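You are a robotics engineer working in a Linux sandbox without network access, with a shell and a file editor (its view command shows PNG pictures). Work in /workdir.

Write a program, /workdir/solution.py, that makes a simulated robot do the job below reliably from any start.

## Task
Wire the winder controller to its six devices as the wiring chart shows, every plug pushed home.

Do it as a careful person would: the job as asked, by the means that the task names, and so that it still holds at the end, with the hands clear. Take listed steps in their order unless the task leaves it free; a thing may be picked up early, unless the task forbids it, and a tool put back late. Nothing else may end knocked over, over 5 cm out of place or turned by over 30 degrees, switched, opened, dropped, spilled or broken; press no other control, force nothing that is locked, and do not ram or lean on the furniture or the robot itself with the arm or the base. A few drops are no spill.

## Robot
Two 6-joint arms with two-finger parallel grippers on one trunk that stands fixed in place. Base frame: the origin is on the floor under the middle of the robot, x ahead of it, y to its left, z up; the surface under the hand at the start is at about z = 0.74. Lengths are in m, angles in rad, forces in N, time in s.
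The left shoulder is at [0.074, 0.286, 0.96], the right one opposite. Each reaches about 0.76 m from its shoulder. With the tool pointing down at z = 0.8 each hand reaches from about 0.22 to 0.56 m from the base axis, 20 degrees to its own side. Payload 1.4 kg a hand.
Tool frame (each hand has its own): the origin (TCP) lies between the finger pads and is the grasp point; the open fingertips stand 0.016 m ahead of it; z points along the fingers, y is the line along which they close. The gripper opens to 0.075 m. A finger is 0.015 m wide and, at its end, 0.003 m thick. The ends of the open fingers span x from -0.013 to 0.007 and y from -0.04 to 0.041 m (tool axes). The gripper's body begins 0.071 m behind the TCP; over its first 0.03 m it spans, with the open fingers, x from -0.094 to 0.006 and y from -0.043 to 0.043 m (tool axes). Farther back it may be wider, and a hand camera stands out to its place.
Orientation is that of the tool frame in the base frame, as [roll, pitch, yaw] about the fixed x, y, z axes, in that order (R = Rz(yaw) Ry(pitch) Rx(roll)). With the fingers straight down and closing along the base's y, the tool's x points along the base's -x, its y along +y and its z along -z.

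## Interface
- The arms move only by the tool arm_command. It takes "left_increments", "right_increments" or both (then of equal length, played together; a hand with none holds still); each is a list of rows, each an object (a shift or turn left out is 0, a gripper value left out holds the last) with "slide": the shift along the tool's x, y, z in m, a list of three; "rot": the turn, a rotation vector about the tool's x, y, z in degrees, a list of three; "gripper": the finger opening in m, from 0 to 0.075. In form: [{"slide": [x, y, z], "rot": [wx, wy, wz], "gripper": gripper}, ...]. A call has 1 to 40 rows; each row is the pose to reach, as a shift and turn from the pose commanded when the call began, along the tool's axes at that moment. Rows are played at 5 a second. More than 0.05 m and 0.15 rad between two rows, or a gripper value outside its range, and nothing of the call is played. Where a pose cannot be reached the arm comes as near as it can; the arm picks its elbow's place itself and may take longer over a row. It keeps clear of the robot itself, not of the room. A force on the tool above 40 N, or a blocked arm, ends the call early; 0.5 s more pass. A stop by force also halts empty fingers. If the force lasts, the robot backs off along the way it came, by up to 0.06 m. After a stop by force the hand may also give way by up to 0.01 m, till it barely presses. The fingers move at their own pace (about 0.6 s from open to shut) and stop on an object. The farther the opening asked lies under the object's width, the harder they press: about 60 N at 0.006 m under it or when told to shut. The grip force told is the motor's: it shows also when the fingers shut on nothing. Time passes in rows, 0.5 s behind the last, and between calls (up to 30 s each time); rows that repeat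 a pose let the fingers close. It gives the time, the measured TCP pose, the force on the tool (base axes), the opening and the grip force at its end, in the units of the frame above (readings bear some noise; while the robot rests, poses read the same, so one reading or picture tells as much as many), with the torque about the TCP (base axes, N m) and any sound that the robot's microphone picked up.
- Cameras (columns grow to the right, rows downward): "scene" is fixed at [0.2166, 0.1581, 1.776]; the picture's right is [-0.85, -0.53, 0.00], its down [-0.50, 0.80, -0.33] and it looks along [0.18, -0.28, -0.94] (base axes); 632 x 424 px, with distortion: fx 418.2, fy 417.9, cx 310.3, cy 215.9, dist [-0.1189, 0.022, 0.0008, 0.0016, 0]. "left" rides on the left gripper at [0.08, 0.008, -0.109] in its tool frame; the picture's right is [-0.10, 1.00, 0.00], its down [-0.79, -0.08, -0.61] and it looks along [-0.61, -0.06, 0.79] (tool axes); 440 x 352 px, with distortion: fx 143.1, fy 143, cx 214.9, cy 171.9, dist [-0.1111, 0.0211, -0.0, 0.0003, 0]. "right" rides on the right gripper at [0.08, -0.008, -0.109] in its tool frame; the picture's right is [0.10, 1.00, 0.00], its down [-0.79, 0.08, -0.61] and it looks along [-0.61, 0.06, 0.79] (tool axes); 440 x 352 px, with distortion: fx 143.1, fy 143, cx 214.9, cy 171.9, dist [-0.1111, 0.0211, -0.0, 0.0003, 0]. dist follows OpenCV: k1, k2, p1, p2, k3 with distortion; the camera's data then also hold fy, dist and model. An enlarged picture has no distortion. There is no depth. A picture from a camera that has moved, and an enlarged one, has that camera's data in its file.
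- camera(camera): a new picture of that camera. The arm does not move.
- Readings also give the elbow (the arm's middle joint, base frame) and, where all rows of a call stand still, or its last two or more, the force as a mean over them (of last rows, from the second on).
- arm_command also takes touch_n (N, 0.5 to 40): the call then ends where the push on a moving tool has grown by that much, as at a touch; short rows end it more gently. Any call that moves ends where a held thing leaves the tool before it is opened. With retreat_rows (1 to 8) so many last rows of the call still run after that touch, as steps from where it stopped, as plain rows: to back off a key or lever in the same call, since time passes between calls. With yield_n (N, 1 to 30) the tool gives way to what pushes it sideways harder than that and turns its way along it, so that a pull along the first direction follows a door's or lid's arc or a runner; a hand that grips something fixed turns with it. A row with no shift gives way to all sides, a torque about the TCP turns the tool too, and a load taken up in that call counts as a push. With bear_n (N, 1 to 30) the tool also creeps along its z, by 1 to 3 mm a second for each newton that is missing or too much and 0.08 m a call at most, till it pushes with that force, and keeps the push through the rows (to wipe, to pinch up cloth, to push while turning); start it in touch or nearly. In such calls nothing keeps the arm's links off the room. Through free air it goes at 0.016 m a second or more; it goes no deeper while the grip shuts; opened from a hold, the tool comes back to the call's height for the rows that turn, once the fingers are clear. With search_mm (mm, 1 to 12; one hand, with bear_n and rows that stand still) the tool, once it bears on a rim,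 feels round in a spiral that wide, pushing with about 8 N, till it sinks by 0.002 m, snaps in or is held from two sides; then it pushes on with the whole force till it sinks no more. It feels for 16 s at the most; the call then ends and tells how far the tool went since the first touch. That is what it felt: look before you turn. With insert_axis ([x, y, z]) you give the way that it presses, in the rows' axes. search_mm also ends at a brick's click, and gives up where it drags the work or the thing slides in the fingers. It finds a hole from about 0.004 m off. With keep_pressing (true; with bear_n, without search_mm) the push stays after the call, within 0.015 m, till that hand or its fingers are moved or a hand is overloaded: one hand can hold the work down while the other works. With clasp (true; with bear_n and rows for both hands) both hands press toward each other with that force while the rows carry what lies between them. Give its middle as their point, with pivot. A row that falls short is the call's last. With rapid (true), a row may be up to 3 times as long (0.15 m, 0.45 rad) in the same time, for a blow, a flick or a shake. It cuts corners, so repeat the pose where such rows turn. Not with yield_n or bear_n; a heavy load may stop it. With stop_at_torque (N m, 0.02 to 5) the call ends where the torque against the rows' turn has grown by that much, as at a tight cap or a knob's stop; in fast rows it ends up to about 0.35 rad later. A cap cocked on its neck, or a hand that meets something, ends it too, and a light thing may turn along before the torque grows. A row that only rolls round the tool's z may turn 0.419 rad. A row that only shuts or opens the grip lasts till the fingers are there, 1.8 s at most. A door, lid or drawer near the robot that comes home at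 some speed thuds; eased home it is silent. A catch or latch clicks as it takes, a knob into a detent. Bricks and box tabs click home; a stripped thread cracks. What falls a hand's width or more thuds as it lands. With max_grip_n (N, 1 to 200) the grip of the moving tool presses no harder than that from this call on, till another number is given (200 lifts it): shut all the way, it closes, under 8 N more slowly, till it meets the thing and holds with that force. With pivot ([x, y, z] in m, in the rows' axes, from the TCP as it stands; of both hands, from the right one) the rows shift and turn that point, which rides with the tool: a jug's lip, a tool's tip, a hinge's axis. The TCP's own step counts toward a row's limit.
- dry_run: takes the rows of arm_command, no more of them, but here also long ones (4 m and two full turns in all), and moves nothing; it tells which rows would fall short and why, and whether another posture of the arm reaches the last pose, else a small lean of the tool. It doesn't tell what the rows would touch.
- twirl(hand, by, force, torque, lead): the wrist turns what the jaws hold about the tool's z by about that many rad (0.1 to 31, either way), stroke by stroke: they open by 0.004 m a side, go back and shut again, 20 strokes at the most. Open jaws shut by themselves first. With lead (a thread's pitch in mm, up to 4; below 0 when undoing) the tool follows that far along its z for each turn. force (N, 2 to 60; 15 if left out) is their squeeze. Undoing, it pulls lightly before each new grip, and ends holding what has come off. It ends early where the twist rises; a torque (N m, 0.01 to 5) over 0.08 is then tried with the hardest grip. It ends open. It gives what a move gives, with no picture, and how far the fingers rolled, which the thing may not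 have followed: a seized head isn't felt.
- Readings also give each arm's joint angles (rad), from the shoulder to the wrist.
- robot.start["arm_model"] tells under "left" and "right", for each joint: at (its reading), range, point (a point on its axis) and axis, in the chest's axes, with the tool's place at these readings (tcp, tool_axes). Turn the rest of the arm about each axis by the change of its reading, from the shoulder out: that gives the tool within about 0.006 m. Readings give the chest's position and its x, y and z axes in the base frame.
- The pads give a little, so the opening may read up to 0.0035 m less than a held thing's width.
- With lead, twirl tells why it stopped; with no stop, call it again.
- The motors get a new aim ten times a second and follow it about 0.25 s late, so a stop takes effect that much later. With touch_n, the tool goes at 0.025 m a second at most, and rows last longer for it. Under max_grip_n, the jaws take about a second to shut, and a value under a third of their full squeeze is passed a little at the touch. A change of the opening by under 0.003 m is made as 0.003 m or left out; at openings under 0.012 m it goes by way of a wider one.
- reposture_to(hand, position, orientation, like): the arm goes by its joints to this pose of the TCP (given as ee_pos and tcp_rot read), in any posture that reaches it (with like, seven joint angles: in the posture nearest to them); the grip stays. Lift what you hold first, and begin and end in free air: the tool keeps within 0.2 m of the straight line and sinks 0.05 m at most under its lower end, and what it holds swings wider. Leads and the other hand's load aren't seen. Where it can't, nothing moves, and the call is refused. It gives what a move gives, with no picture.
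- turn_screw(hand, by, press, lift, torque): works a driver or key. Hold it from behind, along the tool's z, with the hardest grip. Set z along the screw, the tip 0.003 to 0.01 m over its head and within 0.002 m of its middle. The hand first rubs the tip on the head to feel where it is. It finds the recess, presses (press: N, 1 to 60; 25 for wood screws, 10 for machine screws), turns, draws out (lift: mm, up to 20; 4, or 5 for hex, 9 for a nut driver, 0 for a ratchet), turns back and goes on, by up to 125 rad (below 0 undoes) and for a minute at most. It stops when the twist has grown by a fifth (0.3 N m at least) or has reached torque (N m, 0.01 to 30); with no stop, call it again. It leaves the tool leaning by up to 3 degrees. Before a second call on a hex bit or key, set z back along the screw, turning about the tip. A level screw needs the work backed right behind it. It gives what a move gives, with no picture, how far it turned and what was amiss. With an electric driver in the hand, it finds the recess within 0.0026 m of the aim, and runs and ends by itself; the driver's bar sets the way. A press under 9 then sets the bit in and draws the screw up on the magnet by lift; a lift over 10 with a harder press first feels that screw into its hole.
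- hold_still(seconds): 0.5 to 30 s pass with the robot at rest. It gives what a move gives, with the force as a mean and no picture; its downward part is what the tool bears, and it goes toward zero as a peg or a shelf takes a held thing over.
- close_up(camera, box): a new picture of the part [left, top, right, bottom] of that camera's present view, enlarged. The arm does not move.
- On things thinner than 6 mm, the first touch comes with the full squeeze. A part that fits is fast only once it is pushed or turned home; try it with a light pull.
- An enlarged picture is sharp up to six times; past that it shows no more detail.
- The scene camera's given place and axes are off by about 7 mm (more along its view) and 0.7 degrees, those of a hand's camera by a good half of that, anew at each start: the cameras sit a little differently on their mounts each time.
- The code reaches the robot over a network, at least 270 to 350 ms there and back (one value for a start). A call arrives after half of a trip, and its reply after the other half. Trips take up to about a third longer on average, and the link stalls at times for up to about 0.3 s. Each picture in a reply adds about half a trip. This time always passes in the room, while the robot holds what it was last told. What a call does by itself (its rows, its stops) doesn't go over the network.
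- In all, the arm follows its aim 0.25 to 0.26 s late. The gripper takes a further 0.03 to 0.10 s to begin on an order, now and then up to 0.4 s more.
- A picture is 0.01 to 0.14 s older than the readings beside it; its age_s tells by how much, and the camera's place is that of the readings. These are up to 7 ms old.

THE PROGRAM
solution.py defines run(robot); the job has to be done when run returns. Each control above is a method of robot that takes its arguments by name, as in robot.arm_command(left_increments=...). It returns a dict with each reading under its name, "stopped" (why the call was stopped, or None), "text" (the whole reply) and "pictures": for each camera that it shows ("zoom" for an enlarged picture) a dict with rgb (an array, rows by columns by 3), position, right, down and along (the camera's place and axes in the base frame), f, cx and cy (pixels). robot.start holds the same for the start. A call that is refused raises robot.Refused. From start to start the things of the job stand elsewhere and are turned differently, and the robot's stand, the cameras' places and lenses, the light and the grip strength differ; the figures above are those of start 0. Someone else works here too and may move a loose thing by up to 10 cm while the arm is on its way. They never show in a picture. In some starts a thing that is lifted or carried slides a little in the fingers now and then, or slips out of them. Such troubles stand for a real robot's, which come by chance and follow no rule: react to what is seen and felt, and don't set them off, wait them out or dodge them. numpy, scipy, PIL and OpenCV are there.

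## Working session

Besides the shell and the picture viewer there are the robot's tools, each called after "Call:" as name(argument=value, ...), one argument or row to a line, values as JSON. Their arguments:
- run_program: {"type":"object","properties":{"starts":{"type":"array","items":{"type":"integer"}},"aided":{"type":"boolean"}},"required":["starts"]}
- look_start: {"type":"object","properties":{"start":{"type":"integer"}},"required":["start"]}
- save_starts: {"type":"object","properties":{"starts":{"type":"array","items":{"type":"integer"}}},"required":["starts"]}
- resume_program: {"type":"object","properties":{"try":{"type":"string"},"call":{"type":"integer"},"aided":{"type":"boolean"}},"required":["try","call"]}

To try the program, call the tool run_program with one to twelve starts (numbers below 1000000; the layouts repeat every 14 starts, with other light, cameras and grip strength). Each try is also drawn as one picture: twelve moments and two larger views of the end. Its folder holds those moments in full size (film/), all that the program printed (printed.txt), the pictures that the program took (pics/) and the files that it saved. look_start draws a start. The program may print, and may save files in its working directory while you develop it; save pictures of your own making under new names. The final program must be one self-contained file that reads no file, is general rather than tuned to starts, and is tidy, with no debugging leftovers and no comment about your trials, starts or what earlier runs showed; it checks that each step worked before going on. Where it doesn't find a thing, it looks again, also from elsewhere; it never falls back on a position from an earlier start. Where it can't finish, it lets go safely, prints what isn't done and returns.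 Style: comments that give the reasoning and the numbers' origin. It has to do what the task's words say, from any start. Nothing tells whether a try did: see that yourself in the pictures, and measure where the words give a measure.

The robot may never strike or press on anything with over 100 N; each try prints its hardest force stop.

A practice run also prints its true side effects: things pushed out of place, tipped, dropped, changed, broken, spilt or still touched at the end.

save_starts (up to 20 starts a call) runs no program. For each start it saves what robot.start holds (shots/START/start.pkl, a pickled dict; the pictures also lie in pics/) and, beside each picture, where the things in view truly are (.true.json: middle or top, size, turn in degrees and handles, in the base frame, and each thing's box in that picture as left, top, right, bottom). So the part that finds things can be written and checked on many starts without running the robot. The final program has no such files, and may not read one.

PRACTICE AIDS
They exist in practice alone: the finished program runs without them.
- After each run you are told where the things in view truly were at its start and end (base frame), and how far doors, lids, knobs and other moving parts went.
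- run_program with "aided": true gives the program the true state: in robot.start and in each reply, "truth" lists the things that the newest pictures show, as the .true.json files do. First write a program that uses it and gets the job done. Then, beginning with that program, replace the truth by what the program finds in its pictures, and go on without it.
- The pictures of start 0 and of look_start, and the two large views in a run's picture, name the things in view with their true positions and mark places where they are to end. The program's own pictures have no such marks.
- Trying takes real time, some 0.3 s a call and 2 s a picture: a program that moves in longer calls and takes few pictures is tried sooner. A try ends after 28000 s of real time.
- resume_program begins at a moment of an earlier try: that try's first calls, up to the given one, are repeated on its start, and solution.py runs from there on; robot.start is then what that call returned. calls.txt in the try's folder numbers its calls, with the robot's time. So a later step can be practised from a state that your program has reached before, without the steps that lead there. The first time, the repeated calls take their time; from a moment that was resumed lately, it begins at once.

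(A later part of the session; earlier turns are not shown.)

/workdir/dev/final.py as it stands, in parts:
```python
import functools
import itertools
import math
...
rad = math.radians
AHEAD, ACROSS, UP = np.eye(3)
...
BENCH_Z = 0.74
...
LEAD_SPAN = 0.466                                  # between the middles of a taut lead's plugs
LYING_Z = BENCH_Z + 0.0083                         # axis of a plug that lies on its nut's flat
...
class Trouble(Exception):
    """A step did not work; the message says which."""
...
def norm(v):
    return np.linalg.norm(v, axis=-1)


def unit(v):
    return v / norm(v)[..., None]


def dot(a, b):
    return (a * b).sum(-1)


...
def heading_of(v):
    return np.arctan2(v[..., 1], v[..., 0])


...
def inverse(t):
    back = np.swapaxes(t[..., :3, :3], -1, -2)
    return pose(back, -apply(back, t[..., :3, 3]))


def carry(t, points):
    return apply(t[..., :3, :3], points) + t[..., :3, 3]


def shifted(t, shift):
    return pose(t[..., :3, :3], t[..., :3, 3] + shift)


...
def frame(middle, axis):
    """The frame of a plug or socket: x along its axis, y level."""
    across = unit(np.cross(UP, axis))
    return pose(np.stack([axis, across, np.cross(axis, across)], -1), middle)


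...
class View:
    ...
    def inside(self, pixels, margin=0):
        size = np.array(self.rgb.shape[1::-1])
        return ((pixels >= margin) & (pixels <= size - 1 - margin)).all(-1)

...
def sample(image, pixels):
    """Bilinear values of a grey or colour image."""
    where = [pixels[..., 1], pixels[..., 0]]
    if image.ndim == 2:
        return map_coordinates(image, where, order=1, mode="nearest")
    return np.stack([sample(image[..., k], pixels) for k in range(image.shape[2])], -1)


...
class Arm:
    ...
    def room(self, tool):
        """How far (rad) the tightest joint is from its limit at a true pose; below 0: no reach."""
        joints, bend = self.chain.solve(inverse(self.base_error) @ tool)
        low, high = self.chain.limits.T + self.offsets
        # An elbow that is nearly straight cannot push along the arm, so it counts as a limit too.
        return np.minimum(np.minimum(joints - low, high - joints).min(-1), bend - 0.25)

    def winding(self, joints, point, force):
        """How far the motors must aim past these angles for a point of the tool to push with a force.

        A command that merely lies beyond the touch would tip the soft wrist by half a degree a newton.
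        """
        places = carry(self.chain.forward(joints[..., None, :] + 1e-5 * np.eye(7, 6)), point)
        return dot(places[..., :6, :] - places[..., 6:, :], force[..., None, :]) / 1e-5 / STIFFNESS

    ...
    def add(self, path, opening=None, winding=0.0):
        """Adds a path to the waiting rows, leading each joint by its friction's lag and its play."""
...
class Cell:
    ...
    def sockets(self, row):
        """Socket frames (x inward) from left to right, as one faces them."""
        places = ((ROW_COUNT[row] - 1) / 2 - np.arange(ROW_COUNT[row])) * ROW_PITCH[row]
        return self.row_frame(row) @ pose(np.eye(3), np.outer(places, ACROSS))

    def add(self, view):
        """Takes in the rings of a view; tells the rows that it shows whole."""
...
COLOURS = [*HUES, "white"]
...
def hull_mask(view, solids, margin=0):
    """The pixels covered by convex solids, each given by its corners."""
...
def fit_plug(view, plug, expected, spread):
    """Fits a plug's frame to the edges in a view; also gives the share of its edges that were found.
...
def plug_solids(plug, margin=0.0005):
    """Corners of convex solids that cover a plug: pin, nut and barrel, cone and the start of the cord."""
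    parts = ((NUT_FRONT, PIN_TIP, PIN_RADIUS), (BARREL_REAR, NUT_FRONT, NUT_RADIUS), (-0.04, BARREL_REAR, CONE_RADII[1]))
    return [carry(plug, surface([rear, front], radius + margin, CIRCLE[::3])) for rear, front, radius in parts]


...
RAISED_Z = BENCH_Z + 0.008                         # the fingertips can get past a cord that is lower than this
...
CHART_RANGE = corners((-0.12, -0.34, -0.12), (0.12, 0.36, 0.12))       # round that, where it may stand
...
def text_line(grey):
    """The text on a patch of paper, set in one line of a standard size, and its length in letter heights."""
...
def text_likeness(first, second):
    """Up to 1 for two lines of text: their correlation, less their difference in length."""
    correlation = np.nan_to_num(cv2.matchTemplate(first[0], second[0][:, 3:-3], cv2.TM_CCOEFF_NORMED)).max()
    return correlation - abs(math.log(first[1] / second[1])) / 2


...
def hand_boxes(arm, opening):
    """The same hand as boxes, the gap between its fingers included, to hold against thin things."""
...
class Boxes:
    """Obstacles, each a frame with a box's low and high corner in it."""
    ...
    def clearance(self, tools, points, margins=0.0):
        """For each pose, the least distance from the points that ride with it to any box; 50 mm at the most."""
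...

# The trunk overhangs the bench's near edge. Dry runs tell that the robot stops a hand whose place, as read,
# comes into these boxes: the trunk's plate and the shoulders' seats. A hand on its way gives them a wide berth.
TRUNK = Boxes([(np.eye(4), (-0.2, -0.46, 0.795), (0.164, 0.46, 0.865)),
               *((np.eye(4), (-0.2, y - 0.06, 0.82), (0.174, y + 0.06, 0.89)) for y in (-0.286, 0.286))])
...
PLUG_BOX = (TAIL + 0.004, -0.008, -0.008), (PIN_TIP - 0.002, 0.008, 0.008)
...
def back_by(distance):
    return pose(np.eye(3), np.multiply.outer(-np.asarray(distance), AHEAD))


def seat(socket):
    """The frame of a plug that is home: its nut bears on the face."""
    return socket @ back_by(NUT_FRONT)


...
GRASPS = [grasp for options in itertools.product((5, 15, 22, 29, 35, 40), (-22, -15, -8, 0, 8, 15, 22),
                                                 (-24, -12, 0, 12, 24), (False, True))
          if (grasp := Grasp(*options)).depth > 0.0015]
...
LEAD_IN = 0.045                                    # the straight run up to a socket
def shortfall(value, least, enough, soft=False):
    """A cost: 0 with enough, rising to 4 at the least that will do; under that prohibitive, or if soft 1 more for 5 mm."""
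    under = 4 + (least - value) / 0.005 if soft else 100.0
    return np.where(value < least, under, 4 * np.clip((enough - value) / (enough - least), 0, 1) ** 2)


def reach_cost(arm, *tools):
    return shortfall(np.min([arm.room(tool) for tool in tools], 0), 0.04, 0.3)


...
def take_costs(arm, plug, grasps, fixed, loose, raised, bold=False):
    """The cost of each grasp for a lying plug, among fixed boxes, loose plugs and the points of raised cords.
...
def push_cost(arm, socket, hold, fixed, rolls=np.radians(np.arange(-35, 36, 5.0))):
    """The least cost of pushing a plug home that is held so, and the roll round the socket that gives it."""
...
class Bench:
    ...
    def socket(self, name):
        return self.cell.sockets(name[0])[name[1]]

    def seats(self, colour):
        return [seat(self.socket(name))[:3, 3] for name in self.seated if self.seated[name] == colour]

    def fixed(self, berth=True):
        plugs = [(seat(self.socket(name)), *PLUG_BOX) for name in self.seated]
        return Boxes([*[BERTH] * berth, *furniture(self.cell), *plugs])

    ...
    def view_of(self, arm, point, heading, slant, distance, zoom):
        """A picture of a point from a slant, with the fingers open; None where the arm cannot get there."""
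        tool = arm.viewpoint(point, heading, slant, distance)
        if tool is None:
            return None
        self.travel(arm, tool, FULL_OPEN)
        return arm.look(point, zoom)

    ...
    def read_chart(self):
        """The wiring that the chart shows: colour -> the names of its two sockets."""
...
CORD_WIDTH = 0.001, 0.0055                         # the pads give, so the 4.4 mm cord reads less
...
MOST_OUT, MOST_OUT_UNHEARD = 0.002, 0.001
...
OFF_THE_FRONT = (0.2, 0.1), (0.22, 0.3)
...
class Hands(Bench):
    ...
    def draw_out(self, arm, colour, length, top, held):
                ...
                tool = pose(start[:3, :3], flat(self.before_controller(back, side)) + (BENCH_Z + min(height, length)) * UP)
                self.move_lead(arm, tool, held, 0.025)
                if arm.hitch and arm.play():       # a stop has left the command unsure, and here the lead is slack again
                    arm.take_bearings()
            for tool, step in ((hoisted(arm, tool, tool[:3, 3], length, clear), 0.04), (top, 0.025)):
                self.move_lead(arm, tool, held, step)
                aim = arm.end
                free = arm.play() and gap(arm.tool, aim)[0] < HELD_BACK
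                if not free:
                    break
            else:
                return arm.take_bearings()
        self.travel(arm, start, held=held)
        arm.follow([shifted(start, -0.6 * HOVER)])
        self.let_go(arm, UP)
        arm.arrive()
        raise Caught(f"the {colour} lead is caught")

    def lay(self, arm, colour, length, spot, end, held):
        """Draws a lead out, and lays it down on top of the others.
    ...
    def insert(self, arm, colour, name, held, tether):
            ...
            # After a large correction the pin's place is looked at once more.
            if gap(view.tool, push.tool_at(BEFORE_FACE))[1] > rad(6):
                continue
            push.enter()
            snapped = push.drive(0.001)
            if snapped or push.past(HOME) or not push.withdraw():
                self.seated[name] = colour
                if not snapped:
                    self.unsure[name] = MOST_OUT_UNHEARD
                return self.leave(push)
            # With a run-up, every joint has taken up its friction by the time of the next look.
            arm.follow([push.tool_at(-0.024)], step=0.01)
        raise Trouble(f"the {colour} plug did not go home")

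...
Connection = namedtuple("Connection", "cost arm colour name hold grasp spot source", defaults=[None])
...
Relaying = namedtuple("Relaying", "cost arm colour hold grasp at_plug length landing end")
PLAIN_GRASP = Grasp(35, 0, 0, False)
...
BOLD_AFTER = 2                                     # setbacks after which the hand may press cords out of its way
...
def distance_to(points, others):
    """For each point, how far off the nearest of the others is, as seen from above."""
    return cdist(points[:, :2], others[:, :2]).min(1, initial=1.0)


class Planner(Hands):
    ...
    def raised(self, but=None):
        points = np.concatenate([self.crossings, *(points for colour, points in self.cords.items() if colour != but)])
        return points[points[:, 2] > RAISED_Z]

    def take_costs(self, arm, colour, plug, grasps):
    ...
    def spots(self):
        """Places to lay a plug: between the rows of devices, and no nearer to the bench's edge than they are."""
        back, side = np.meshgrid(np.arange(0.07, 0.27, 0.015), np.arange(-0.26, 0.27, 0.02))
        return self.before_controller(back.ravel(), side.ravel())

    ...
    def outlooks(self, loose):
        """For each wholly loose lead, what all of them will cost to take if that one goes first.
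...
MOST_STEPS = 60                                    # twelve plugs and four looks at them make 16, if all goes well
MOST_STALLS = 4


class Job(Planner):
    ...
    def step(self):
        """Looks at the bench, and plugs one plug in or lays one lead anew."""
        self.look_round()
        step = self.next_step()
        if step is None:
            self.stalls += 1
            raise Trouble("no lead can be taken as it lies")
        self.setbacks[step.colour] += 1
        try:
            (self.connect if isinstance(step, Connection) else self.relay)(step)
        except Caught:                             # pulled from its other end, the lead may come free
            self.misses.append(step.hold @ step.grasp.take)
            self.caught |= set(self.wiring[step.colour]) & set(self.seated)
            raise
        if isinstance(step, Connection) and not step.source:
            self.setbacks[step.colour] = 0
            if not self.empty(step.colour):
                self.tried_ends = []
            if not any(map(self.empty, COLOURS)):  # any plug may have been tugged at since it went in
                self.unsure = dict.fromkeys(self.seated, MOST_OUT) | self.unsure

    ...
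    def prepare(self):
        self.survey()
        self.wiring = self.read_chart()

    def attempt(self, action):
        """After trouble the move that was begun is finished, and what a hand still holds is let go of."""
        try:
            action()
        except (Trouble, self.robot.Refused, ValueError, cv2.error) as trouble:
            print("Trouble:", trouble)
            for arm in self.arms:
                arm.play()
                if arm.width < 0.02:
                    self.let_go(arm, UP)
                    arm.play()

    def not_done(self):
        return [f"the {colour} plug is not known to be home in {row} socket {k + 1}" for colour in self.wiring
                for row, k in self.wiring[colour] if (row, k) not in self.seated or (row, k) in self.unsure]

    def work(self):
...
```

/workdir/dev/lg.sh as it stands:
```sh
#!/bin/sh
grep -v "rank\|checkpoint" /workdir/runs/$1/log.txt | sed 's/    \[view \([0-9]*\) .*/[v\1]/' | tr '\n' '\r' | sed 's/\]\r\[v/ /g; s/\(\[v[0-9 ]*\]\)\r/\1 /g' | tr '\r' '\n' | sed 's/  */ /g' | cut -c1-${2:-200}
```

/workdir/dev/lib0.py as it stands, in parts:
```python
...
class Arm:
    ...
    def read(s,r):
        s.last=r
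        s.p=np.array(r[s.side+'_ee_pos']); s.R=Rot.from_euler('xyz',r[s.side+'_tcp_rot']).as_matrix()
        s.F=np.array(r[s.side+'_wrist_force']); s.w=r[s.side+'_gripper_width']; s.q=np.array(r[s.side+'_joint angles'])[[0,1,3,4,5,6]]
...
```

```bash
cd /workdir && cat src/80_job.py; cat dev/build.sh; ls src
```

```text
# ---- Choosing what to do next ----------------------------------------------------------------
# A plug taken straight into a socket, from the bench or out of the source socket.
# If the lead's other plug is loose too, that touches down on the spot.
Connection = namedtuple("Connection", "cost arm colour name hold grasp spot source", defaults=[None])
# A lead held at a plug or a stretch of cord and laid down anew, so that one of its plugs lands as given.
Relaying = namedtuple("Relaying", "cost arm colour hold grasp at_plug length landing end")
PLAIN_GRASP = Grasp(35, 0, 0, False)
TURNED_ROUND = pose(turn(UP, math.pi), np.zeros(3))
BOLD_AFTER = 2                                     # setbacks after which the hand may press cords out of its way
RELAYING_COST = 24                                 # a grasp that costs more than this is the worse choice


def cheapest(steps):
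    return min((step for step in steps if step.cost < 50), key=lambda step: step.cost, default=None)


def distance_to(points, others):
    """For each point, how far off the nearest of the others is, as seen from above."""
    return cdist(points[:, :2], others[:, :2]).min(1, initial=1.0)


class Planner(Hands):
    """Weighs the ways to go on. A cost of 4 is a tight fit in one respect; from 50 on a way is out of the question."""

    def __init__(self, robot):
        super().__init__(robot)
        self.wiring = {}                           # colour -> the names of its two sockets
        self.pushes = {}                           # (side, socket name) -> the cost of pushing, for each grasp
        self.misses = []                           # the tool's poses in picks that failed
        self.tried_ends = []                       # where the loose plug of the lead in work was to end up before
        self.caught = set()                        # the sockets of begun leads whose loose plug is held back by other cords
        self.stalls = 0                            # looks at the bench that gave no way to go on
        self.setbacks = Counter()                  # colour -> steps that did not seat a plug

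    def empty(self, colour):
        return [name for name in self.wiring[colour] if name not in self.seated]

    def tangled(self, colour):
        return any(name in self.caught and name in self.seated for name in self.wiring[colour])

    def homes(self, colour):
        return [seat(self.socket(name)) for name in self.wiring[colour]]

    def push_costs(self, arm, name):
        if (arm.side, name) not in self.pushes:
            others = [(seat(self.socket(other)), *PLUG_BOX) for names in self.wiring.values() for other in names if other != name]
            fixed = Boxes([BERTH, *furniture(self.cell), *others])
            # Tilted by 35 degrees the hand is clear of the face, and its camera still of the bench.
            by_tilt = {grasp.tilt: push_cost(arm, self.socket(name), grasp.hold, fixed)[0] + abs(grasp.tilt - PLAIN_GRASP.tilt) / rad(15)
                       for grasp in GRASPS if not (grasp.roll or grasp.swing or grasp.flipped)}
            self.pushes[arm.side, name] = np.array([by_tilt[grasp.tilt] + 100 * grasp.flipped for grasp in GRASPS])
        return self.pushes[arm.side, name]

    def raised(self, but=None):
        points = np.concatenate([self.crossings, *(points for colour, points in self.cords.items() if colour != but)])
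        return points[points[:, 2] > RAISED_Z]

    def take_costs(self, arm, colour, plug, grasps):
        loose = Boxes([(other, *PLUG_BOX) for plugs in self.lying.values() for other in plugs
                       if other is not plug and gap(other, plug)[0] < 0.1])
        costs = take_costs(arm, plug, grasps, self.fixed(berth=False), loose, self.raised(), self.setbacks[colour] >= BOLD_AFTER)
        for miss in self.misses:
            # After a miss, a grasp that has the hand's body 30 mm elsewhere gets its chance first.
            if norm(miss[:3, 3] - plug[:3, 3]) < 0.025:
                bodies = carry(plug @ [grasp.take for grasp in grasps], -0.1 * UP)
                costs += 8 + 12 * (norm(bodies - carry(miss, -0.1 * UP)) < 0.03)
        return costs

    def spots(self):
        """Places to lay a plug: between the rows of devices, and no nearer to the bench's edge than they are."""
        back, side = np.meshgrid(np.arange(0.07, 0.27, 0.015), np.arange(-0.26, 0.27, 0.02))
        return self.before_controller(back.ravel(), side.ravel())

    def landing_costs(self, colour, plugs, name):
        """How badly placed each of these plugs would be, to be taken into the named socket."""
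        middles, tools = plugs[:, :3, 3], plugs @ PLAIN_GRASP.take
        pushes = [self.push_costs(arm, name).min() for arm in self.arms]
        costs = np.min([reach_cost(arm, tools, shifted(tools, HOVER)) + push - min(pushes)
                        + shortfall(Boxes([BERTH]).clearance(tools, hand_points(arm, 0.02)), 0.005, 0.03)
                        for arm, push in zip(self.arms, pushes)], 0)
        # A plug lands within some 30 mm of its aim, and the hand is 43 mm wide to either side of it.
        costs += shortfall(middles[:, 0] - BERTH[2][0], 0.045, 0.13)
        others = [plug[:3, 3] for other in COLOURS if other != colour for plug in self.lying[other]]
        costs += 2 * np.minimum(shortfall(distance_to(middles, np.vstack([self.raised(colour), *others])), 0.02, 0.07), 10)
        costs += np.minimum(shortfall(distance_to(middles - 0.13 * plugs[:, :3, 0], self.raised(colour)), 0.0, 0.03), 4) / 2
        cords = np.concatenate([points for other, points in self.cords.items() if other != colour])
        return costs + np.minimum(shortfall(distance_to(middles, cords), 0.0, 0.025), 4) / 3

    def connection(self, colour):
        """The cheapest way to take one of a lead's plugs straight into a socket, if there is one."""
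        ways = []
        for arm, plug in itertools.product(self.arms, [] if self.tangled(colour) else self.lying[colour]):
            takes = self.take_costs(arm, colour, plug, GRASPS)
            for name in self.empty(colour):
                costs = takes + self.push_costs(arm, name)
                if costs.min() < RELAYING_COST + 4 * self.setbacks[colour]:
                    cost, spot = (0, None) if self.seats(colour) else self.best_spot(arm, colour, name)
                    # Changing hands takes time.
                    ways.append(Connection(costs.min() + cost + arm.parked, arm, colour, name, plug, GRASPS[costs.argmin()], spot))
        return min(ways, key=lambda way: way.cost, default=None)

    def replugging(self, colour):
        """The cheapest way to pull a begun lead out of its socket and start it anew. Its loose plug need not
        be got at for that, and is drawn back out of whatever it has run into."""
        (source,), ways = set(self.wiring[colour]) - set(self.empty(colour)), []
        for arm, name in itertools.product(self.arms, self.wiring[colour]):
            costs = (self.push_costs(arm, source) + self.push_costs(arm, name)) / 2 + [grasp.cost for grasp in GRASPS]
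            cost, spot = self.best_spot(arm, colour, name)
            ways.append(Connection(costs.min() + cost, arm, colour, name, seat(self.socket(source)), GRASPS[costs.argmin()], spot, source))
        return cheapest(ways)

    def best_spot(self, arm, colour, name):
        """Where a lead's other plug is to touch down while the first goes into the named socket, and the cost of that.

        The best is a spot so far off that the plug is dragged a little; slack leaves more to chance.
        """
        home, (other,) = seat(self.socket(name)), set(self.wiring[colour]) - {name}
        spots = self.spots()
        out = flat(spots - home[:3, 3])
        drag, bend = norm(out) - LEAD_SPAN, np.abs(angle_about(UP, -home[:3, 0], out))
        keep = (drag > -0.25) & (bend < rad(75))
        spots, ways, drag, bend = spots[keep], unit(out[keep]), drag[keep], bend[keep]
        hands, ends = hoisted(arm, home, spots, LEAD_SPAN)[:, :3, 3], dragged(home, spots)
        astray = norm(flat(hands - spots) - HANG_BEHIND * unit(flat(hands - arm.chain.point[0])))
        costs = (self.landing_costs(colour, frame(ends, ways), other)
                 + ((drag - DRAG) / 0.05) ** 2 + (bend / rad(35)) ** 2 + (astray / 0.03) ** 2)
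        costs += sum(5 * np.exp(-(norm(ends - before) / 0.04) ** 2) for before in self.tried_ends)
        return min(costs.min(), 25), spots[costs.argmin()]

    def holds(self, colour):
        """Ways to get hold of a lead: (frame there, whether it is a plug's, length of lead to the plug to be laid).

        A cord's frame points toward that plug, which is the farther one. A begun lead is held at its loose plug only.
        """
        points, begun = self.cords[colour], bool(self.seats(colour))
        holds = [(plug, True, 0.0 if begun else LEAD_SPAN) for plug in self.lying[colour]]
        if len(points) > 20 and not begun:
            ends = [*(plug[:3, 3] for plug in self.lying[colour]), points[norm(points - points.mean(0)).argmax()]]
            along = lengths_along(points, ends[0])
            others = np.concatenate([cord for other, cord in self.cords.items() if other != colour])
            # The fingers keep 25 mm from a plug's cone, and clear of the other cords.
            for length in np.arange(0.07, min(LEAD_SPAN, along.max()) - 0.06, 0.02):
                stretch = straight_stretch(points, points[np.abs(along - length).argmin()])
                if stretch is not None and distance_to(stretch[None, :3, 3], others)[0] > 0.011:
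                    local = carry(inverse(stretch), points)
                    near = norm(local) < 0.02
                    if (local[near, 0] @ (along[near] - along[near].mean()) > 0) != (length < LEAD_SPAN / 2):
                        stretch = stretch @ TURNED_ROUND
                    holds.append((stretch, False, max(length, LEAD_SPAN - length)))
        return holds

    def relaying(self, colour):
        """The cheapest way to lay a lead anew, so that one of its plugs can be taken."""
        seats, fixed, takes = self.seats(colour), self.fixed(), []
        for (hold, at_plug, length), arm in itertools.product(self.holds(colour), self.arms):
            grasps = GRASPS if at_plug else CORD_GRASPS
            costs = self.take_costs(arm, colour, hold, grasps)
            takes.append((costs.min(), arm, hold, grasps[costs.argmin()], at_plug, length))
        spots, ways = self.spots()[::3], level(np.radians(np.arange(0, 360, 30)))
        landings = frame(np.repeat(spots, len(ways), 0), np.tile(ways, (len(spots), 1)))
        placing = np.min([self.landing_costs(colour, landings, name) for name in self.empty(colour)], 0)
        for place in seats:
            # The plug is to lie well away from its lead's own arch, and its cord is not to double back.
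            out = landings[:, :3, 3] - place
            placing += 3 * shortfall(norm(out), 0.0, 0.3) + 4 * (1 - dot(landings[:, :3, 0], unit(out))) + 100 * (norm(out) > LEAD_SPAN - 0.02)
        landings, placing = landings[placing < placing.min() + 12], placing[placing < placing.min() + 12]
        steps = []
        for cost, arm, hold, grasp, at_plug, length in sorted(takes, key=lambda take: take[0])[:8]:
            ends = landings @ back_by(length) @ (TURNED_ROUND if at_plug and length else np.eye(4))
            tools = shifted(ends @ grasp.hold, HOVER)
            costs = placing + reach_cost(arm, tools, ends @ grasp.hold) + 100 * (distance_to(ends[:, :3, 3], self.spots()) > 0.04)
            fair = costs < 50
            if fair.any():
                costs[fair] += shortfall(fixed.clearance(tools[fair], hand_points(arm, 0.028)), 0.01, 0.03)
                costs[fair] += eased(arm, hoisted(arm, tools[fair], landings[fair, :3, 3], length))[1]
                best = costs.argmin()
                steps.append(Relaying(cost + costs[best], arm, colour, hold, grasp, at_plug, length, landings[best], ends[best]))
        return cheapest(steps)

    def second_best(self, colour):
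        """What to do with a lead that cannot be plugged in as it lies."""
        step = None if self.tangled(colour) else self.relaying(colour)
        if self.seats(colour) and (step is None or step.cost > RELAYING_COST):
            return self.replugging(colour) or step
        return step

    def outlooks(self, loose):
        """For each wholly loose lead, what all of them will cost to take if that one goes first.

        Each finished lead stands in the way of the later ones, with its two plugs and its arches.
        """
        unfinished = [colour for colour in COLOURS if self.empty(colour)]
        nothing, arches = Boxes([]), np.reshape([point for colour in COLOURS for point in self.cords[colour] if point[2] > RAISED_Z], (-1, 3))
        costs, jams = {}, {}                       # colour -> finished lead (or None) -> the cost of each way to take it
        for colour in loose:
            costs[colour] = {other: [RELAYING_COST] for other in (None, *unfinished)}
            for arm, plug in itertools.product(self.arms, self.lying[colour]):
                pushes = np.min([self.push_costs(arm, name) for name in self.wiring[colour]], 0)
                now = take_costs(arm, plug, GRASPS, self.fixed(berth=False), nothing, arches) + pushes
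                good = np.argsort(now)[:30]
                costs[colour][None] += list(now[good])
                for other in set(unfinished) - {colour}:
                    loop, plugs = final_loop(*self.homes(other)), Boxes([(home, *PLUG_BOX) for home in self.homes(other)])
                    later = take_costs(arm, plug, [GRASPS[k] for k in good], plugs, nothing, loop[loop[:, 2] > RAISED_Z])
                    costs[colour][other] += list(later + pushes[good])
            # Where a cord runs under a seated plug, the plug at its end may jam there.
            cord = self.cords[colour]
            cord = cord[distance_to(cord, np.reshape(self.lying[colour], (-1, 4, 4))[:, :3, 3]) > 0.04]
            for other in unfinished:
                jams[colour, other] = 6 * (distance_to(np.array(self.homes(other))[:, :3, 3], cord).min() < 0.03)

        @functools.cache
        def total(first, rest):
            done = [other for other in unfinished if other != first and other not in rest]
            cost = np.max([costs[first][other] for other in (None, *done)], 0).min()
            # A lead that has to be laid anew is drawn out the more easily, the fewer lie over it.
            cost += 2 * (len(loose) - len(rest)) * (cost >= RELAYING_COST)
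            cost += sum(jams[first, other] for other in done)
            return cost + min((total(other, rest - {other}) for other in rest), default=0)

        return {colour: total(colour, frozenset(loose) - {colour}) for colour in loose}

    def next_step(self):
        """A lead that is begun is finished first, as its loose plug would get buried; setbacks put a lead off."""
        unfinished = [colour for colour in COLOURS if self.empty(colour)]
        outlooks = self.outlooks([colour for colour in unfinished if not self.seats(colour)])
        ranks, steps = {}, {}
        for colour in unfinished:
            steps[colour] = self.connection(colour)
            # What lies on a plug for now may be gone after another lead's turn.
            now = steps[colour].cost / 4 if steps[colour] else 10
            ranks[colour] = 5 * self.setbacks[colour] + (outlooks[colour] - min(outlooks.values()) + now if colour in outlooks else -15)
            print(f"    {colour} rank {ranks[colour]:.1f} outlook {outlooks.get(colour, 0):.1f}", (way := steps[colour]) and f"{way.cost:.1f} {way.arm.side} {way.name} {np.round(way.hold[:2, 3], 3)}")  # dbg
        for colour in sorted(unfinished, key=ranks.get):
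            if steps[colour] is None:              # a part of the lead that has not been seen may be the better to take
                self.search(colour)
            if step := steps[colour] or self.connection(colour) or self.second_best(colour):
                return step
        if all(self.setbacks[colour] >= BOLD_AFTER for colour in unfinished) and not self.misses:
            return None
        self.setbacks, self.misses = self.setbacks | Counter(BOLD_AFTER * unfinished), []
        return self.next_step()


#!/bin/sh
cd /workdir; python - <<'PY'
import glob
parts=[open(f).read().strip('\n') for f in sorted(glob.glob('src/*.py'))]
s='\n\n\n'.join(parts)+'\n'
open('dev/main.py','w').write(s)
open('dev/final.py','w').write(''.join(l for l in s.splitlines(True) if not l.rstrip().endswith('# dbg')))
PY
10_base.py
20_arm.py
30_rings.py
35_cell.py
40_plugs.py
45_cords.py
47_chart.py
50_space.py
60_bench.py
70_hands.py
80_job.py
90_run.py
```

```bash
cd /workdir && sh dev/lg.sh 039_start110 200 | grep -n -A12 "Connection yellow right cost 11.4"; grep -n "heard\|thud\|slip" runs/039_start110/calls.txt | head -30; head -5 runs/039_start110/calls.txt; ls runs/039_start110 | head -30; awk '{ if (length($0) > 125) print FILENAME": "FNR": "length($0) }' dev/final.py | wc -l; awk '{ if (length($0) > m) m=length($0) } END {print m}' dev/final.py; wc dev/final.py
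```

```text
45:Connection yellow right cost 11.4 [40. 0. 0.] False ('left', 2) [0.285 0.14 ] 85 spot [ 0.3779 -0.2533 0.7483] None t 239.9
46- plug [280.7 138. 750. ] moved [-4.4 -2. 1. ]
47- down [1.6 0.8 1. ] short -1.0 width 15.0 
48- hoist [0.269 0.101 1.376] [ 10. 15. -460.] [-0.7 -0.1 -0.4] 0.0 stopped in row 7 (right hand): the held thing left the tool; the commanded pose is now the measured one
49- lay [0.26 0.243 1.04 ] 0.2
50- hoist [0.217 0.125 1.376] [-1. -2. 4.] [2.7 3.1 3.7] 0.0 
51- hoist [ 0.408 -0.249 1.256] [ 3. 1. -6.] [-0.4 0.9 1.5] 0.0 
52-Trouble: the yellow plug slipped out of the fingers
53-[v22 23] seen {}
54-Connection orange right cost 9.7 [35. 0. 0.] False ('left', 0) [0.311 0.259] 96 spot [ 0.3781 -0.2133 0.7483] None t 283.0
55- plug [305.7 258.6 748.5] moved [-5.2 -0.8 -1.7]
56- down [-0.6 -0. -1.3] short -1.9 width 15.0 
57- hoist [0.247 0.112 1.376] [ 5. 2. -5.] [-0.7 -4.4 -5.9] 0.015 
1 3.8 s arm_command
2 6.2 s arm_command
3 6.6 s close_up
4 7.3 s close_up
5 9.2 s arm_command
calls.pkl
calls.txt
end.ck
film
film.png
log.txt
pics
printed.txt
s0.ck
s1.ck
s10.ck
s11.ck
s12.ck
s13.ck
s14.ck
s15.ck
s16.ck
s17.ck
s18.ck
s19.ck
s2.ck
s20.ck
s21.ck
s22.ck
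s3.ck
s4.ck
s5.ck
s6.ck
s7.ck
s8.ck
29
143
  2234  15685 125842 dev/final.py
```

```bash
cd /workdir && cp -r src src_v10 && python - <<'EOF'
def sub(p, old, new, count=1):
    s=open(p).read()
    assert s.count(old)==count, (p, old, s.count(old))
    open(p,'w').write(s.replace(old,new))

sub('src/10_base.py', "import functools\n", '''"""Wires the winder controller to its six devices as the wiring chart shows.

1. Both hand cameras look at the three rows of sockets. The rings printed round them give the sockets' places,
   and also calibrate the arms, whose readings are off by some degrees.
2. The chart is read: each row's colour, and its device's name, which is compared with the labels on the devices.
3. Lead by lead, pictures from above show the loose plugs and the cords, and the lead, hand and grasp with the most
   room are chosen. The lead is hoisted clear by one plug and laid down on top of the others, so that its second
   plug can be taken too. Before each push the hand's camera sees pin and hole together; a snap tells that it is home.
4. Every socket is looked at. A plug that stands out is pushed again, and one that is missing is plugged in anew.

Lengths are in m, angles in rad and forces in N unless said otherwise. Poses are 4 x 4 matrices in the base frame.
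"""
import functools
''')

sub('src/70_hands.py', '''                if not free:
                    break
''', '''                if arm.width < CORD_WIDTH[0]:
                    raise Trouble(f"the {colour} lead slipped out of the fingers")
                if not free:
                    break
''')

sub('src/50_space.py', '''# The trunk overhangs the bench's near edge. Dry runs tell that the robot stops a hand whose place, as read,
# comes into these boxes: the trunk's plate and the shoulders' seats. A hand on its way gives them a wide berth.
''', '''# The trunk overhangs the bench's near edge. The robot stops a hand whose place, as read, comes into these boxes
# (sounded out with dry_run): the trunk's plate and the shoulders' seats. A hand on its way gives them a wide berth.
''')

sub('src/90_run.py', '''        self.setbacks[step.colour] += 1
        try:
''', '''        print(f"{type(step).__name__} of the {step.colour} lead by the {step.arm.side} hand")
        self.setbacks[step.colour] += 1
        try:
''')
sub('src/90_run.py', '''        self.wiring = self.read_chart()
''', '''        self.wiring = self.read_chart()
        for colour, names in self.wiring.items():
            print(f"The {colour} lead goes from", " to ".join(map(spelt, names)))
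''')
sub('src/90_run.py', '''        return [f"the {colour} plug is not known to be home in {row} socket {k + 1}" for colour in self.wiring
                for row, k in self.wiring[colour] if (row, k) not in self.seated or (row, k) in self.unsure]
''', '''        return [f"the {colour} plug is not known to be home in {spelt(name)}" for colour in self.wiring
                for name in self.wiring[colour] if name not in self.seated or name in self.unsure]
''')
sub('src/90_run.py', '''MOST_STALLS = 4

''', '''MOST_STALLS = 4                                    # a bench that gives no way to go on so often won't give one


def spelt(name):
    return f"{name[0]} socket {name[1] + 1}"

''')
sub('src/90_run.py', '''                self.unsure[name] = MOST_OUT
                arm = min(''', '''                print(f"The plug in {spelt(name)} stands out by {1000 * np.median(seen):.1f} mm")
                self.unsure[name] = MOST_OUT
                arm = min(''')
sub('src/90_run.py', '''        """After trouble the move that was begun is finished, and what a hand still holds is let go of."""
        try:
            action()
        except (Trouble, self.robot.Refused, ValueError, cv2.error) as trouble:
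''', '''        """After trouble the move that was begun is finished, and what a hand still holds is let go of.
        A picture that a fit cannot cope with is trouble too: the next look is another picture."""
        try:
            action()
        except (Trouble, self.robot.Refused, ValueError, LookupError, cv2.error) as trouble:
''')
EOF
sh dev/build.sh; awk '{ if (length($0) > 124) print FNR": "$0 }' dev/final.py
```

```text
408:             self.hitch = self.reply["stopped"] or next((self.reply[key] for key in self.reply if "out of reach" in key), None)
455:                    for swing in range(-60, 61, 15) for more in (-10, 0, 10, 20) for ahead in (2, 12, 20) if abs(swing) <= most]
646:             parts += [(miss - 0.75 * sight * dot(sight, miss)[:, None]) / 0.0005, np.cross(local[:, :3, 0], normals) / rad(2)]
888:     plug = fit_plug(view, plugs[likeness > 0.97 * likeness.max()].mean(0), seat(socket), np.array([0.01, 0.0004, 0.0004, 0.02, 0.02]))[0]
1016:     mask = cv2.morphologyEx((masks[colour] & hull_mask(view, [place + CHART_RANGE])).astype(np.uint8), cv2.MORPH_OPEN, np.ones((2, 2)))
1023:         if bar.sum() > 60 and mask[bar > 0].mean() > 0.45 and masks["grey"][rim].mean() > 0.6 and view.inside(hull, 1).all():
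1061:         if squared is not None and np.abs(cv2.perspectiveTransform(pixels[None], np.linalg.inv(squared)) - ends).max() < 0.1:
1062:             names = [text_line(sample(view.rgb[..., 1], cv2.perspectiveTransform(strip + (0, row), squared))) for row in range(6)]
1074:         likeness = np.array([[max(text_likeness(name, text) for text in labels[device]) for device in devices] for name in names])
1080:         wiring = {colour: (("controller", row), devices[device]) for row, (colour, device) in enumerate(zip(colours, matched))}
1081:         best = max(best, (own.sum(), (wiring, chart) if own.min() > 0.3 and margin > 0.45 else None), key=lambda item: item[0])
1103:              ((-0.094, -0.043, -0.17), (0.006, 0.043, steps[-1])), (arm.mount[:3, 3] - (0.08, 0.012, 0.012), arm.mount[:3, 3] + 0.012)]
1179:         self.depth = (LYING_Z - BENCH_Z - 0.001 - (self.opening / 2 + 0.002) * math.sin(abs(self.roll))) / math.cos(self.roll)
1258:         costs[which] += 2 * shortfall(hand_boxes(arm, opening).clearance(inverse(tools[which]), raised), -0.003, 0.012, bold)
1304:     costs = lean / rad(60) + drop / 0.02 + 100 * (arm.room(options) < 0.08) + 100 * ((options[..., 2, 3] < BENCH_Z + 0.06) & (drop > 0))
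1529:                 metal = colour == "white" and hull_mask(view, [part for plug in plugs for part in plug_solids(plug, 0.002)[:2]])
1547:         """Looks along the near edge, farther out and from aside, till a lead's loose plugs and most of its cord are seen."""
1548:         for back, side, heading, slant in ((0.24, 0.15, 90, 20), (0.24, -0.15, -90, 20), (0.0, 0.3, 0, 22), (0.0, -0.3, 0, 22),
1609:         self.arm.add(path, winding=self.arm.winding(path, self.held[:3, 3], np.outer(forces, self.socket[:3, 0] - slope * UP)))
1706:             slides = np.array(list(itertools.product(np.arange(-0.016, 0.0161, 0.002), [0], np.arange(-0.008, 0.0081, 0.002))))
1743:         pulls = [(way if at_wall or beyond > 0.04 else (), side), (way, side + math.copysign(0.12, side)), (OFF_THE_FRONT, -side / 2)]
1776:         # The hand comes down in an arc round the spot, with the lead nearly taut: slack would topple the plug any way round.
1899:             others = [(seat(self.socket(other)), *PLUG_BOX) for names in self.wiring.values() for other in names if other != name]
1902:             by_tilt = {grasp.tilt: push_cost(arm, self.socket(name), grasp.hold, fixed)[0] + abs(grasp.tilt - PLAIN_GRASP.tilt) / rad(15)
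1914:         costs = take_costs(arm, plug, grasps, self.fixed(berth=False), loose, self.raised(), self.setbacks[colour] >= BOLD_AFTER)
1952:                     ways.append(Connection(costs.min() + cost + arm.parked, arm, colour, name, plug, GRASPS[costs.argmin()], spot))
1962:             ways.append(Connection(costs.min() + cost, arm, colour, name, seat(self.socket(source)), GRASPS[costs.argmin()], spot, source))
2018:             placing += 3 * shortfall(norm(out), 0.0, 0.3) + 4 * (1 - dot(landings[:, :3, 0], unit(out))) + 100 * (norm(out) > LEAD_SPAN - 0.02)
2024:             costs = placing + reach_cost(arm, tools, ends @ grasp.hold) + 100 * (distance_to(ends[:, :3, 3], self.spots()) > 0.04)
2030:                 steps.append(Relaying(cost + costs[best], arm, colour, hold, grasp, at_plug, length, landings[best], ends[best]))
2046:         nothing, arches = Boxes([]), np.reshape([point for colour in COLOURS for point in self.cords[colour] if point[2] > RAISED_Z], (-1, 3))
2085:             ranks[colour] = 5 * self.setbacks[colour] + (outlooks[colour] - min(outlooks.values()) + now if colour in outlooks else -15)
2146:                 self.lay(arm, colour, LEAD_SPAN, step.spot, shifted(home @ back_by(LEAD_IN) @ roll @ inverse(held), 0.03 * UP), held)
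2192:         """Looks at three sockets side by side: a plug that is missing is struck off, one that stands out is pushed again."""
2199:             view = self.view_of(arm, carry(middle, -0.01 * AHEAD), heading_of(middle[:3, 0]) + rad(swing), rad(35), 0.27, 2.6)
```

```bash
cd /workdir && cp dev/final.py /tmp/final_before.py && python - <<'EOF'
import glob
files={f:open(f).read() for f in glob.glob('src/*.py')}
def sub(old,new):
    hits=[f for f in files if old in files[f]]
    assert len(hits)==1 and files[hits[0]].count(old)==1,(old,hits)
    files[hits[0]]=files[hits[0]].replace(old,new)

sub('''            self.hitch = self.reply["stopped"] or next((self.reply[key] for key in self.reply if "out of reach" in key), None)
''','''            self.hitch = (self.reply["stopped"]
                          or next((self.reply[key] for key in self.reply if "out of reach" in key), None))
''')
sub('''                   for swing in range(-60, 61, 15) for more in (-10, 0, 10, 20) for ahead in (2, 12, 20) if abs(swing) <= most]
''','''                   for swing in range(-60, 61, 15) for more in (-10, 0, 10, 20) for ahead in (2, 12, 20)
                   if abs(swing) <= most]
''')
sub('''            parts += [(miss - 0.75 * sight * dot(sight, miss)[:, None]) / 0.0005, np.cross(local[:, :3, 0], normals) / rad(2)]
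''','''            parts += [(miss - 0.75 * sight * dot(sight, miss)[:, None]) / 0.0005,
                      np.cross(local[:, :3, 0], normals) / rad(2)]
''')
sub('''    plug = fit_plug(view, plugs[likeness > 0.97 * likeness.max()].mean(0), seat(socket), np.array([0.01, 0.0004, 0.0004, 0.02, 0.02]))[0]
''','''    plug = fit_plug(view, plugs[likeness > 0.97 * likeness.max()].mean(0), seat(socket),
                    np.array([0.01, 0.0004, 0.0004, 0.02, 0.02]))[0]
''')
sub('''    mask = cv2.morphologyEx((masks[colour] & hull_mask(view, [place + CHART_RANGE])).astype(np.uint8), cv2.MORPH_OPEN, np.ones((2, 2)))
''','''    mask = cv2.morphologyEx((masks[colour] & hull_mask(view, [place + CHART_RANGE])).astype(np.uint8),
                            cv2.MORPH_OPEN, np.ones((2, 2)))
''')
sub('''        if bar.sum() > 60 and mask[bar > 0].mean() > 0.45 and masks["grey"][rim].mean() > 0.6 and view.inside(hull, 1).all():
''','''        if (bar.sum() > 60 and mask[bar > 0].mean() > 0.45 and masks["grey"][rim].mean() > 0.6
                and view.inside(hull, 1).all()):
''')
sub('''        if squared is not None and np.abs(cv2.perspectiveTransform(pixels[None], np.linalg.inv(squared)) - ends).max() < 0.1:
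            names = [text_line(sample(view.rgb[..., 1], cv2.perspectiveTransform(strip + (0, row), squared))) for row in range(6)]
''','''        if (squared is not None
                and np.abs(cv2.perspectiveTransform(pixels[None], np.linalg.inv(squared)) - ends).max() < 0.1):
            names = [text_line(sample(view.rgb[..., 1], cv2.perspectiveTransform(strip + (0, row), squared)))
                     for row in range(6)]
''')
sub('''        likeness = np.array([[max(text_likeness(name, text) for text in labels[device]) for device in devices] for name in names])
''','''        likeness = np.array([[max(text_likeness(name, text) for text in labels[device]) for device in devices]
                             for name in names])
''')
sub('''        wiring = {colour: (("controller", row), devices[device]) for row, (colour, device) in enumerate(zip(colours, matched))}
        best = max(best, (own.sum(), (wiring, chart) if own.min() > 0.3 and margin > 0.45 else None), key=lambda item: item[0])
''','''        wiring = {colour: (("controller", row), devices[device])
                  for row, (colour, device) in enumerate(zip(colours, matched))}
        best = max(best, (own.sum(), (wiring, chart) if own.min() > 0.3 and margin > 0.45 else None),
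                   key=lambda item: item[0])
''')
sub('''             ((-0.094, -0.043, -0.17), (0.006, 0.043, steps[-1])), (arm.mount[:3, 3] - (0.08, 0.012, 0.012), arm.mount[:3, 3] + 0.012)]
''','''             ((-0.094, -0.043, -0.17), (0.006, 0.043, steps[-1])),
             (arm.mount[:3, 3] - (0.08, 0.012, 0.012), arm.mount[:3, 3] + 0.012)]
''')
sub('''        self.depth = (LYING_Z - BENCH_Z - 0.001 - (self.opening / 2 + 0.002) * math.sin(abs(self.roll))) / math.cos(self.roll)
''','''        self.depth = ((LYING_Z - BENCH_Z - 0.001 - (self.opening / 2 + 0.002) * math.sin(abs(self.roll)))
                      / math.cos(self.roll))
''')
sub('''        costs[which] += 2 * shortfall(hand_boxes(arm, opening).clearance(inverse(tools[which]), raised), -0.003, 0.012, bold)
''','''        costs[which] += 2 * shortfall(hand_boxes(arm, opening).clearance(inverse(tools[which]), raised),
                                      -0.003, 0.012, bold)
''')
sub('''    costs = lean / rad(60) + drop / 0.02 + 100 * (arm.room(options) < 0.08) + 100 * ((options[..., 2, 3] < BENCH_Z + 0.06) & (drop > 0))
''','''    costs = (lean / rad(60) + drop / 0.02 + 100 * (arm.room(options) < 0.08)
             + 100 * ((options[..., 2, 3] < BENCH_Z + 0.06) & (drop > 0)))
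''')
sub('''                metal = colour == "white" and hull_mask(view, [part for plug in plugs for part in plug_solids(plug, 0.002)[:2]])
''','''                metal = colour == "white" and hull_mask(view, [part for plug in plugs
                                                               for part in plug_solids(plug, 0.002)[:2]])
''')
sub('''        """Looks along the near edge, farther out and from aside, till a lead's loose plugs and most of its cord are seen."""
        for back, side, heading, slant in ((0.24, 0.15, 90, 20), (0.24, -0.15, -90, 20), (0.0, 0.3, 0, 22), (0.0, -0.3, 0, 22),
                                           (0.25, 0.0, 0, 5), (0.1, 0.0, 40, 30), (0.1, 0.0, -40, 30)):
''','''        """Looks along the near edge, farther out and from aside, till a lead's loose plugs and most cord are seen."""
        for back, side, heading, slant in ((0.24, 0.15, 90, 20), (0.24, -0.15, -90, 20), (0.0, 0.3, 0, 22),
                                           (0.0, -0.3, 0, 22), (0.25, 0.0, 0, 5), (0.1, 0.0, 40, 30), (0.1, 0.0, -40, 30)):
''')
sub('''        self.arm.add(path, winding=self.arm.winding(path, self.held[:3, 3], np.outer(forces, self.socket[:3, 0] - slope * UP)))
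''','''        self.arm.add(path, winding=self.arm.winding(path, self.held[:3, 3],
                                                    np.outer(forces, self.socket[:3, 0] - slope * UP)))
''')
sub('''            slides = np.array(list(itertools.product(np.arange(-0.016, 0.0161, 0.002), [0], np.arange(-0.008, 0.0081, 0.002))))
''','''            slides = np.array(list(itertools.product(np.arange(-0.016, 0.0161, 0.002), [0],
                                                     np.arange(-0.008, 0.0081, 0.002))))
''')
sub('''        pulls = [(way if at_wall or beyond > 0.04 else (), side), (way, side + math.copysign(0.12, side)), (OFF_THE_FRONT, -side / 2)]
''','''        pulls = [(way if at_wall or beyond > 0.04 else (), side), (way, side + math.copysign(0.12, side)),
                 (OFF_THE_FRONT, -side / 2)]
''')
sub('''        # The hand comes down in an arc round the spot, with the lead nearly taut: slack would topple the plug any way round.
''','''        # The hand comes down in an arc round the spot with the lead nearly taut: slack would topple the plug any way.
''')
sub('''            others = [(seat(self.socket(other)), *PLUG_BOX) for names in self.wiring.values() for other in names if other != name]
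''','''            others = [(seat(self.socket(other)), *PLUG_BOX) for names in self.wiring.values() for other in names
                      if other != name]
''')
sub('''            by_tilt = {grasp.tilt: push_cost(arm, self.socket(name), grasp.hold, fixed)[0] + abs(grasp.tilt - PLAIN_GRASP.tilt) / rad(15)
''','''            by_tilt = {grasp.tilt: push_cost(arm, self.socket(name), grasp.hold, fixed)[0]
                       + abs(grasp.tilt - PLAIN_GRASP.tilt) / rad(15)
''')
sub('''        costs = take_costs(arm, plug, grasps, self.fixed(berth=False), loose, self.raised(), self.setbacks[colour] >= BOLD_AFTER)
''','''        costs = take_costs(arm, plug, grasps, self.fixed(berth=False), loose, self.raised(),
                           self.setbacks[colour] >= BOLD_AFTER)
''')
sub('''                    ways.append(Connection(costs.min() + cost + arm.parked, arm, colour, name, plug, GRASPS[costs.argmin()], spot))
''','''                    ways.append(Connection(costs.min() + cost + arm.parked, arm, colour, name, plug,
                                           GRASPS[costs.argmin()], spot))
''')
sub('''            ways.append(Connection(costs.min() + cost, arm, colour, name, seat(self.socket(source)), GRASPS[costs.argmin()], spot, source))
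''','''            ways.append(Connection(costs.min() + cost, arm, colour, name, seat(self.socket(source)),
                                   GRASPS[costs.argmin()], spot, source))
''')
sub('''            placing += 3 * shortfall(norm(out), 0.0, 0.3) + 4 * (1 - dot(landings[:, :3, 0], unit(out))) + 100 * (norm(out) > LEAD_SPAN - 0.02)
''','''            placing += (3 * shortfall(norm(out), 0.0, 0.3) + 4 * (1 - dot(landings[:, :3, 0], unit(out)))
                        + 100 * (norm(out) > LEAD_SPAN - 0.02))
''')
sub('''            costs = placing + reach_cost(arm, tools, ends @ grasp.hold) + 100 * (distance_to(ends[:, :3, 3], self.spots()) > 0.04)
''','''            costs = (placing + reach_cost(arm, tools, ends @ grasp.hold)
                     + 100 * (distance_to(ends[:, :3, 3], self.spots()) > 0.04))
''')
sub('''                steps.append(Relaying(cost + costs[best], arm, colour, hold, grasp, at_plug, length, landings[best], ends[best]))
''','''                steps.append(Relaying(cost + costs[best], arm, colour, hold, grasp, at_plug, length,
                                      landings[best], ends[best]))
''')
sub('''        nothing, arches = Boxes([]), np.reshape([point for colour in COLOURS for point in self.cords[colour] if point[2] > RAISED_Z], (-1, 3))
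''','''        nothing = Boxes([])
        arches = np.reshape([point for colour in COLOURS for point in self.cords[colour] if point[2] > RAISED_Z], (-1, 3))
''')
sub('''            ranks[colour] = 5 * self.setbacks[colour] + (outlooks[colour] - min(outlooks.values()) + now if colour in outlooks else -15)
''','''            ranks[colour] = 5 * self.setbacks[colour] + (outlooks[colour] - min(outlooks.values()) + now
                                                         if colour in outlooks else -15)
''')
sub('''                self.lay(arm, colour, LEAD_SPAN, step.spot, shifted(home @ back_by(LEAD_IN) @ roll @ inverse(held), 0.03 * UP), held)
''','''                self.lay(arm, colour, LEAD_SPAN, step.spot,
                         shifted(home @ back_by(LEAD_IN) @ roll @ inverse(held), 0.03 * UP), held)
''')
sub('''        """Looks at three sockets side by side: a plug that is missing is struck off, one that stands out is pushed again."""
''','''        """Looks at three sockets side by side: a missing plug is struck off, one that stands out is pushed again."""
''')
sub('''            view = self.view_of(arm, carry(middle, -0.01 * AHEAD), heading_of(middle[:3, 0]) + rad(swing), rad(35), 0.27, 2.6)
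''','''            view = self.view_of(arm, carry(middle, -0.01 * AHEAD), heading_of(middle[:3, 0]) + rad(swing),
                                rad(35), 0.27, 2.6)
''')
for f in files: open(f,'w').write(files[f])
EOF
sh dev/build.sh; awk '{ if (length($0) > 124) print FNR": "$0 }' dev/final.py
python - <<'EOF'
import ast,difflib,collections,re
a=ast.unparse(ast.parse(open('/tmp/final_before.py').read())).splitlines()
b=ast.unparse(ast.parse(open('/workdir/dev/final.py').read())).splitlines()
for l in difflib.unified_diff(a,b,lineterm='',n=0): print(l[:200])
src=open('/workdir/dev/final.py').read()
t=ast.parse(src)
# names that are defined once and never used
defs=collections.Counter(); uses=collections.Counter()
for n in ast.walk(t):
    if isinstance(n,(ast.FunctionDef,ast.ClassDef)): defs[n.name]+=1
    elif isinstance(n,ast.Name): (defs if isinstance(n.ctx,ast.Store) else uses)[n.id]+=1
    elif isinstance(n,ast.Attribute): (defs if isinstance(n.ctx,ast.Store) else uses)[n.attr]+=1
    elif isinstance(n,ast.alias): defs[(n.asname or n.name).split('.')[0]]+=1
    elif isinstance(n,ast.arg): defs[n.arg]+=1
print('unused:',[k for k in defs if not uses[k]])
import builtins
print('undefined:',sorted({n.id for n in ast.walk(t) if isinstance(n,ast.Name) and isinstance(n.ctx,ast.Load) and not defs[n.id] and not hasattr(builtins,n.id)}))
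# locals that are never read
for f in ast.walk(t):
    if isinstance(f,ast.FunctionDef):
        st={n.id for n in ast.walk(f) if isinstance(n,ast.Name) and isinstance(n.ctx,ast.Store)}|{a.arg for a in f.args.args}
        ld={n.id for n in ast.walk(f) if isinstance(n,ast.Name) and isinstance(n.ctx,ast.Load)}
        if st-ld-{'_','self'}: print(f.name, st-ld-{'_','self'})
EOF
grep -n "viewpoint(" dev/final.py; grep -n "DEBUG\|STATE\|CHECKPOINT\|dbg\|open(" dev/final.py; grep -n "print" dev/final.py
```

```text
--- 
+++ 
@@ -1330 +1330 @@
-        """Looks along the near edge, farther out and from aside, till a lead's loose plugs and most of its cord are seen."""
+        """Looks along the near edge, farther out and from aside, till a lead's loose plugs and most cord are seen."""
@@ -1791 +1791,2 @@
-        nothing, arches = (Boxes([]), np.reshape([point for colour in COLOURS for point in self.cords[colour] if point[2] > RAISED_Z], (-1, 3)))
+        nothing = Boxes([])
+        arches = np.reshape([point for colour in COLOURS for point in self.cords[colour] if point[2] > RAISED_Z], (-1, 3))
@@ -1925 +1926 @@
-        """Looks at three sockets side by side: a plug that is missing is struck off, one that stands out is pushed again."""
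+        """Looks at three sockets side by side: a missing plug is struck off, one that stands out is pushed again."""
unused: ['run', '_']
undefined: ['trouble']
match_chart {'rows'}
survey {'misfit'}
449:    def viewpoint(self, point, heading, slant, distance, most=60):
1415:        tool = arm.viewpoint(point, heading, slant, distance)
1529:            tool = arm.viewpoint(aim + nearer * unit(flat(arm.chain.point[0] - aim)), heading, slant, 0.36, 30)
3:1. Both hand cameras look at the three rows of sockets. The rings printed round them give the sockets' places,
32:# The three rows of sockets: how many, how far apart, and the radius of the ring printed round each.
2206:        print(f"{type(step).__name__} of the {step.colour} lead by the {step.arm.side} hand")
2243:                print(f"The plug in {spelt(name)} stands out by {1000 * np.median(seen):.1f} mm")
2256:            print(f"The {colour} lead goes from", " to ".join(map(spelt, names)))
2264:            print("Trouble:", trouble)
2284:        print("; ".join(self.not_done()) or ("All twelve plugs are home." if self.wiring else "Nothing is wired."))
```

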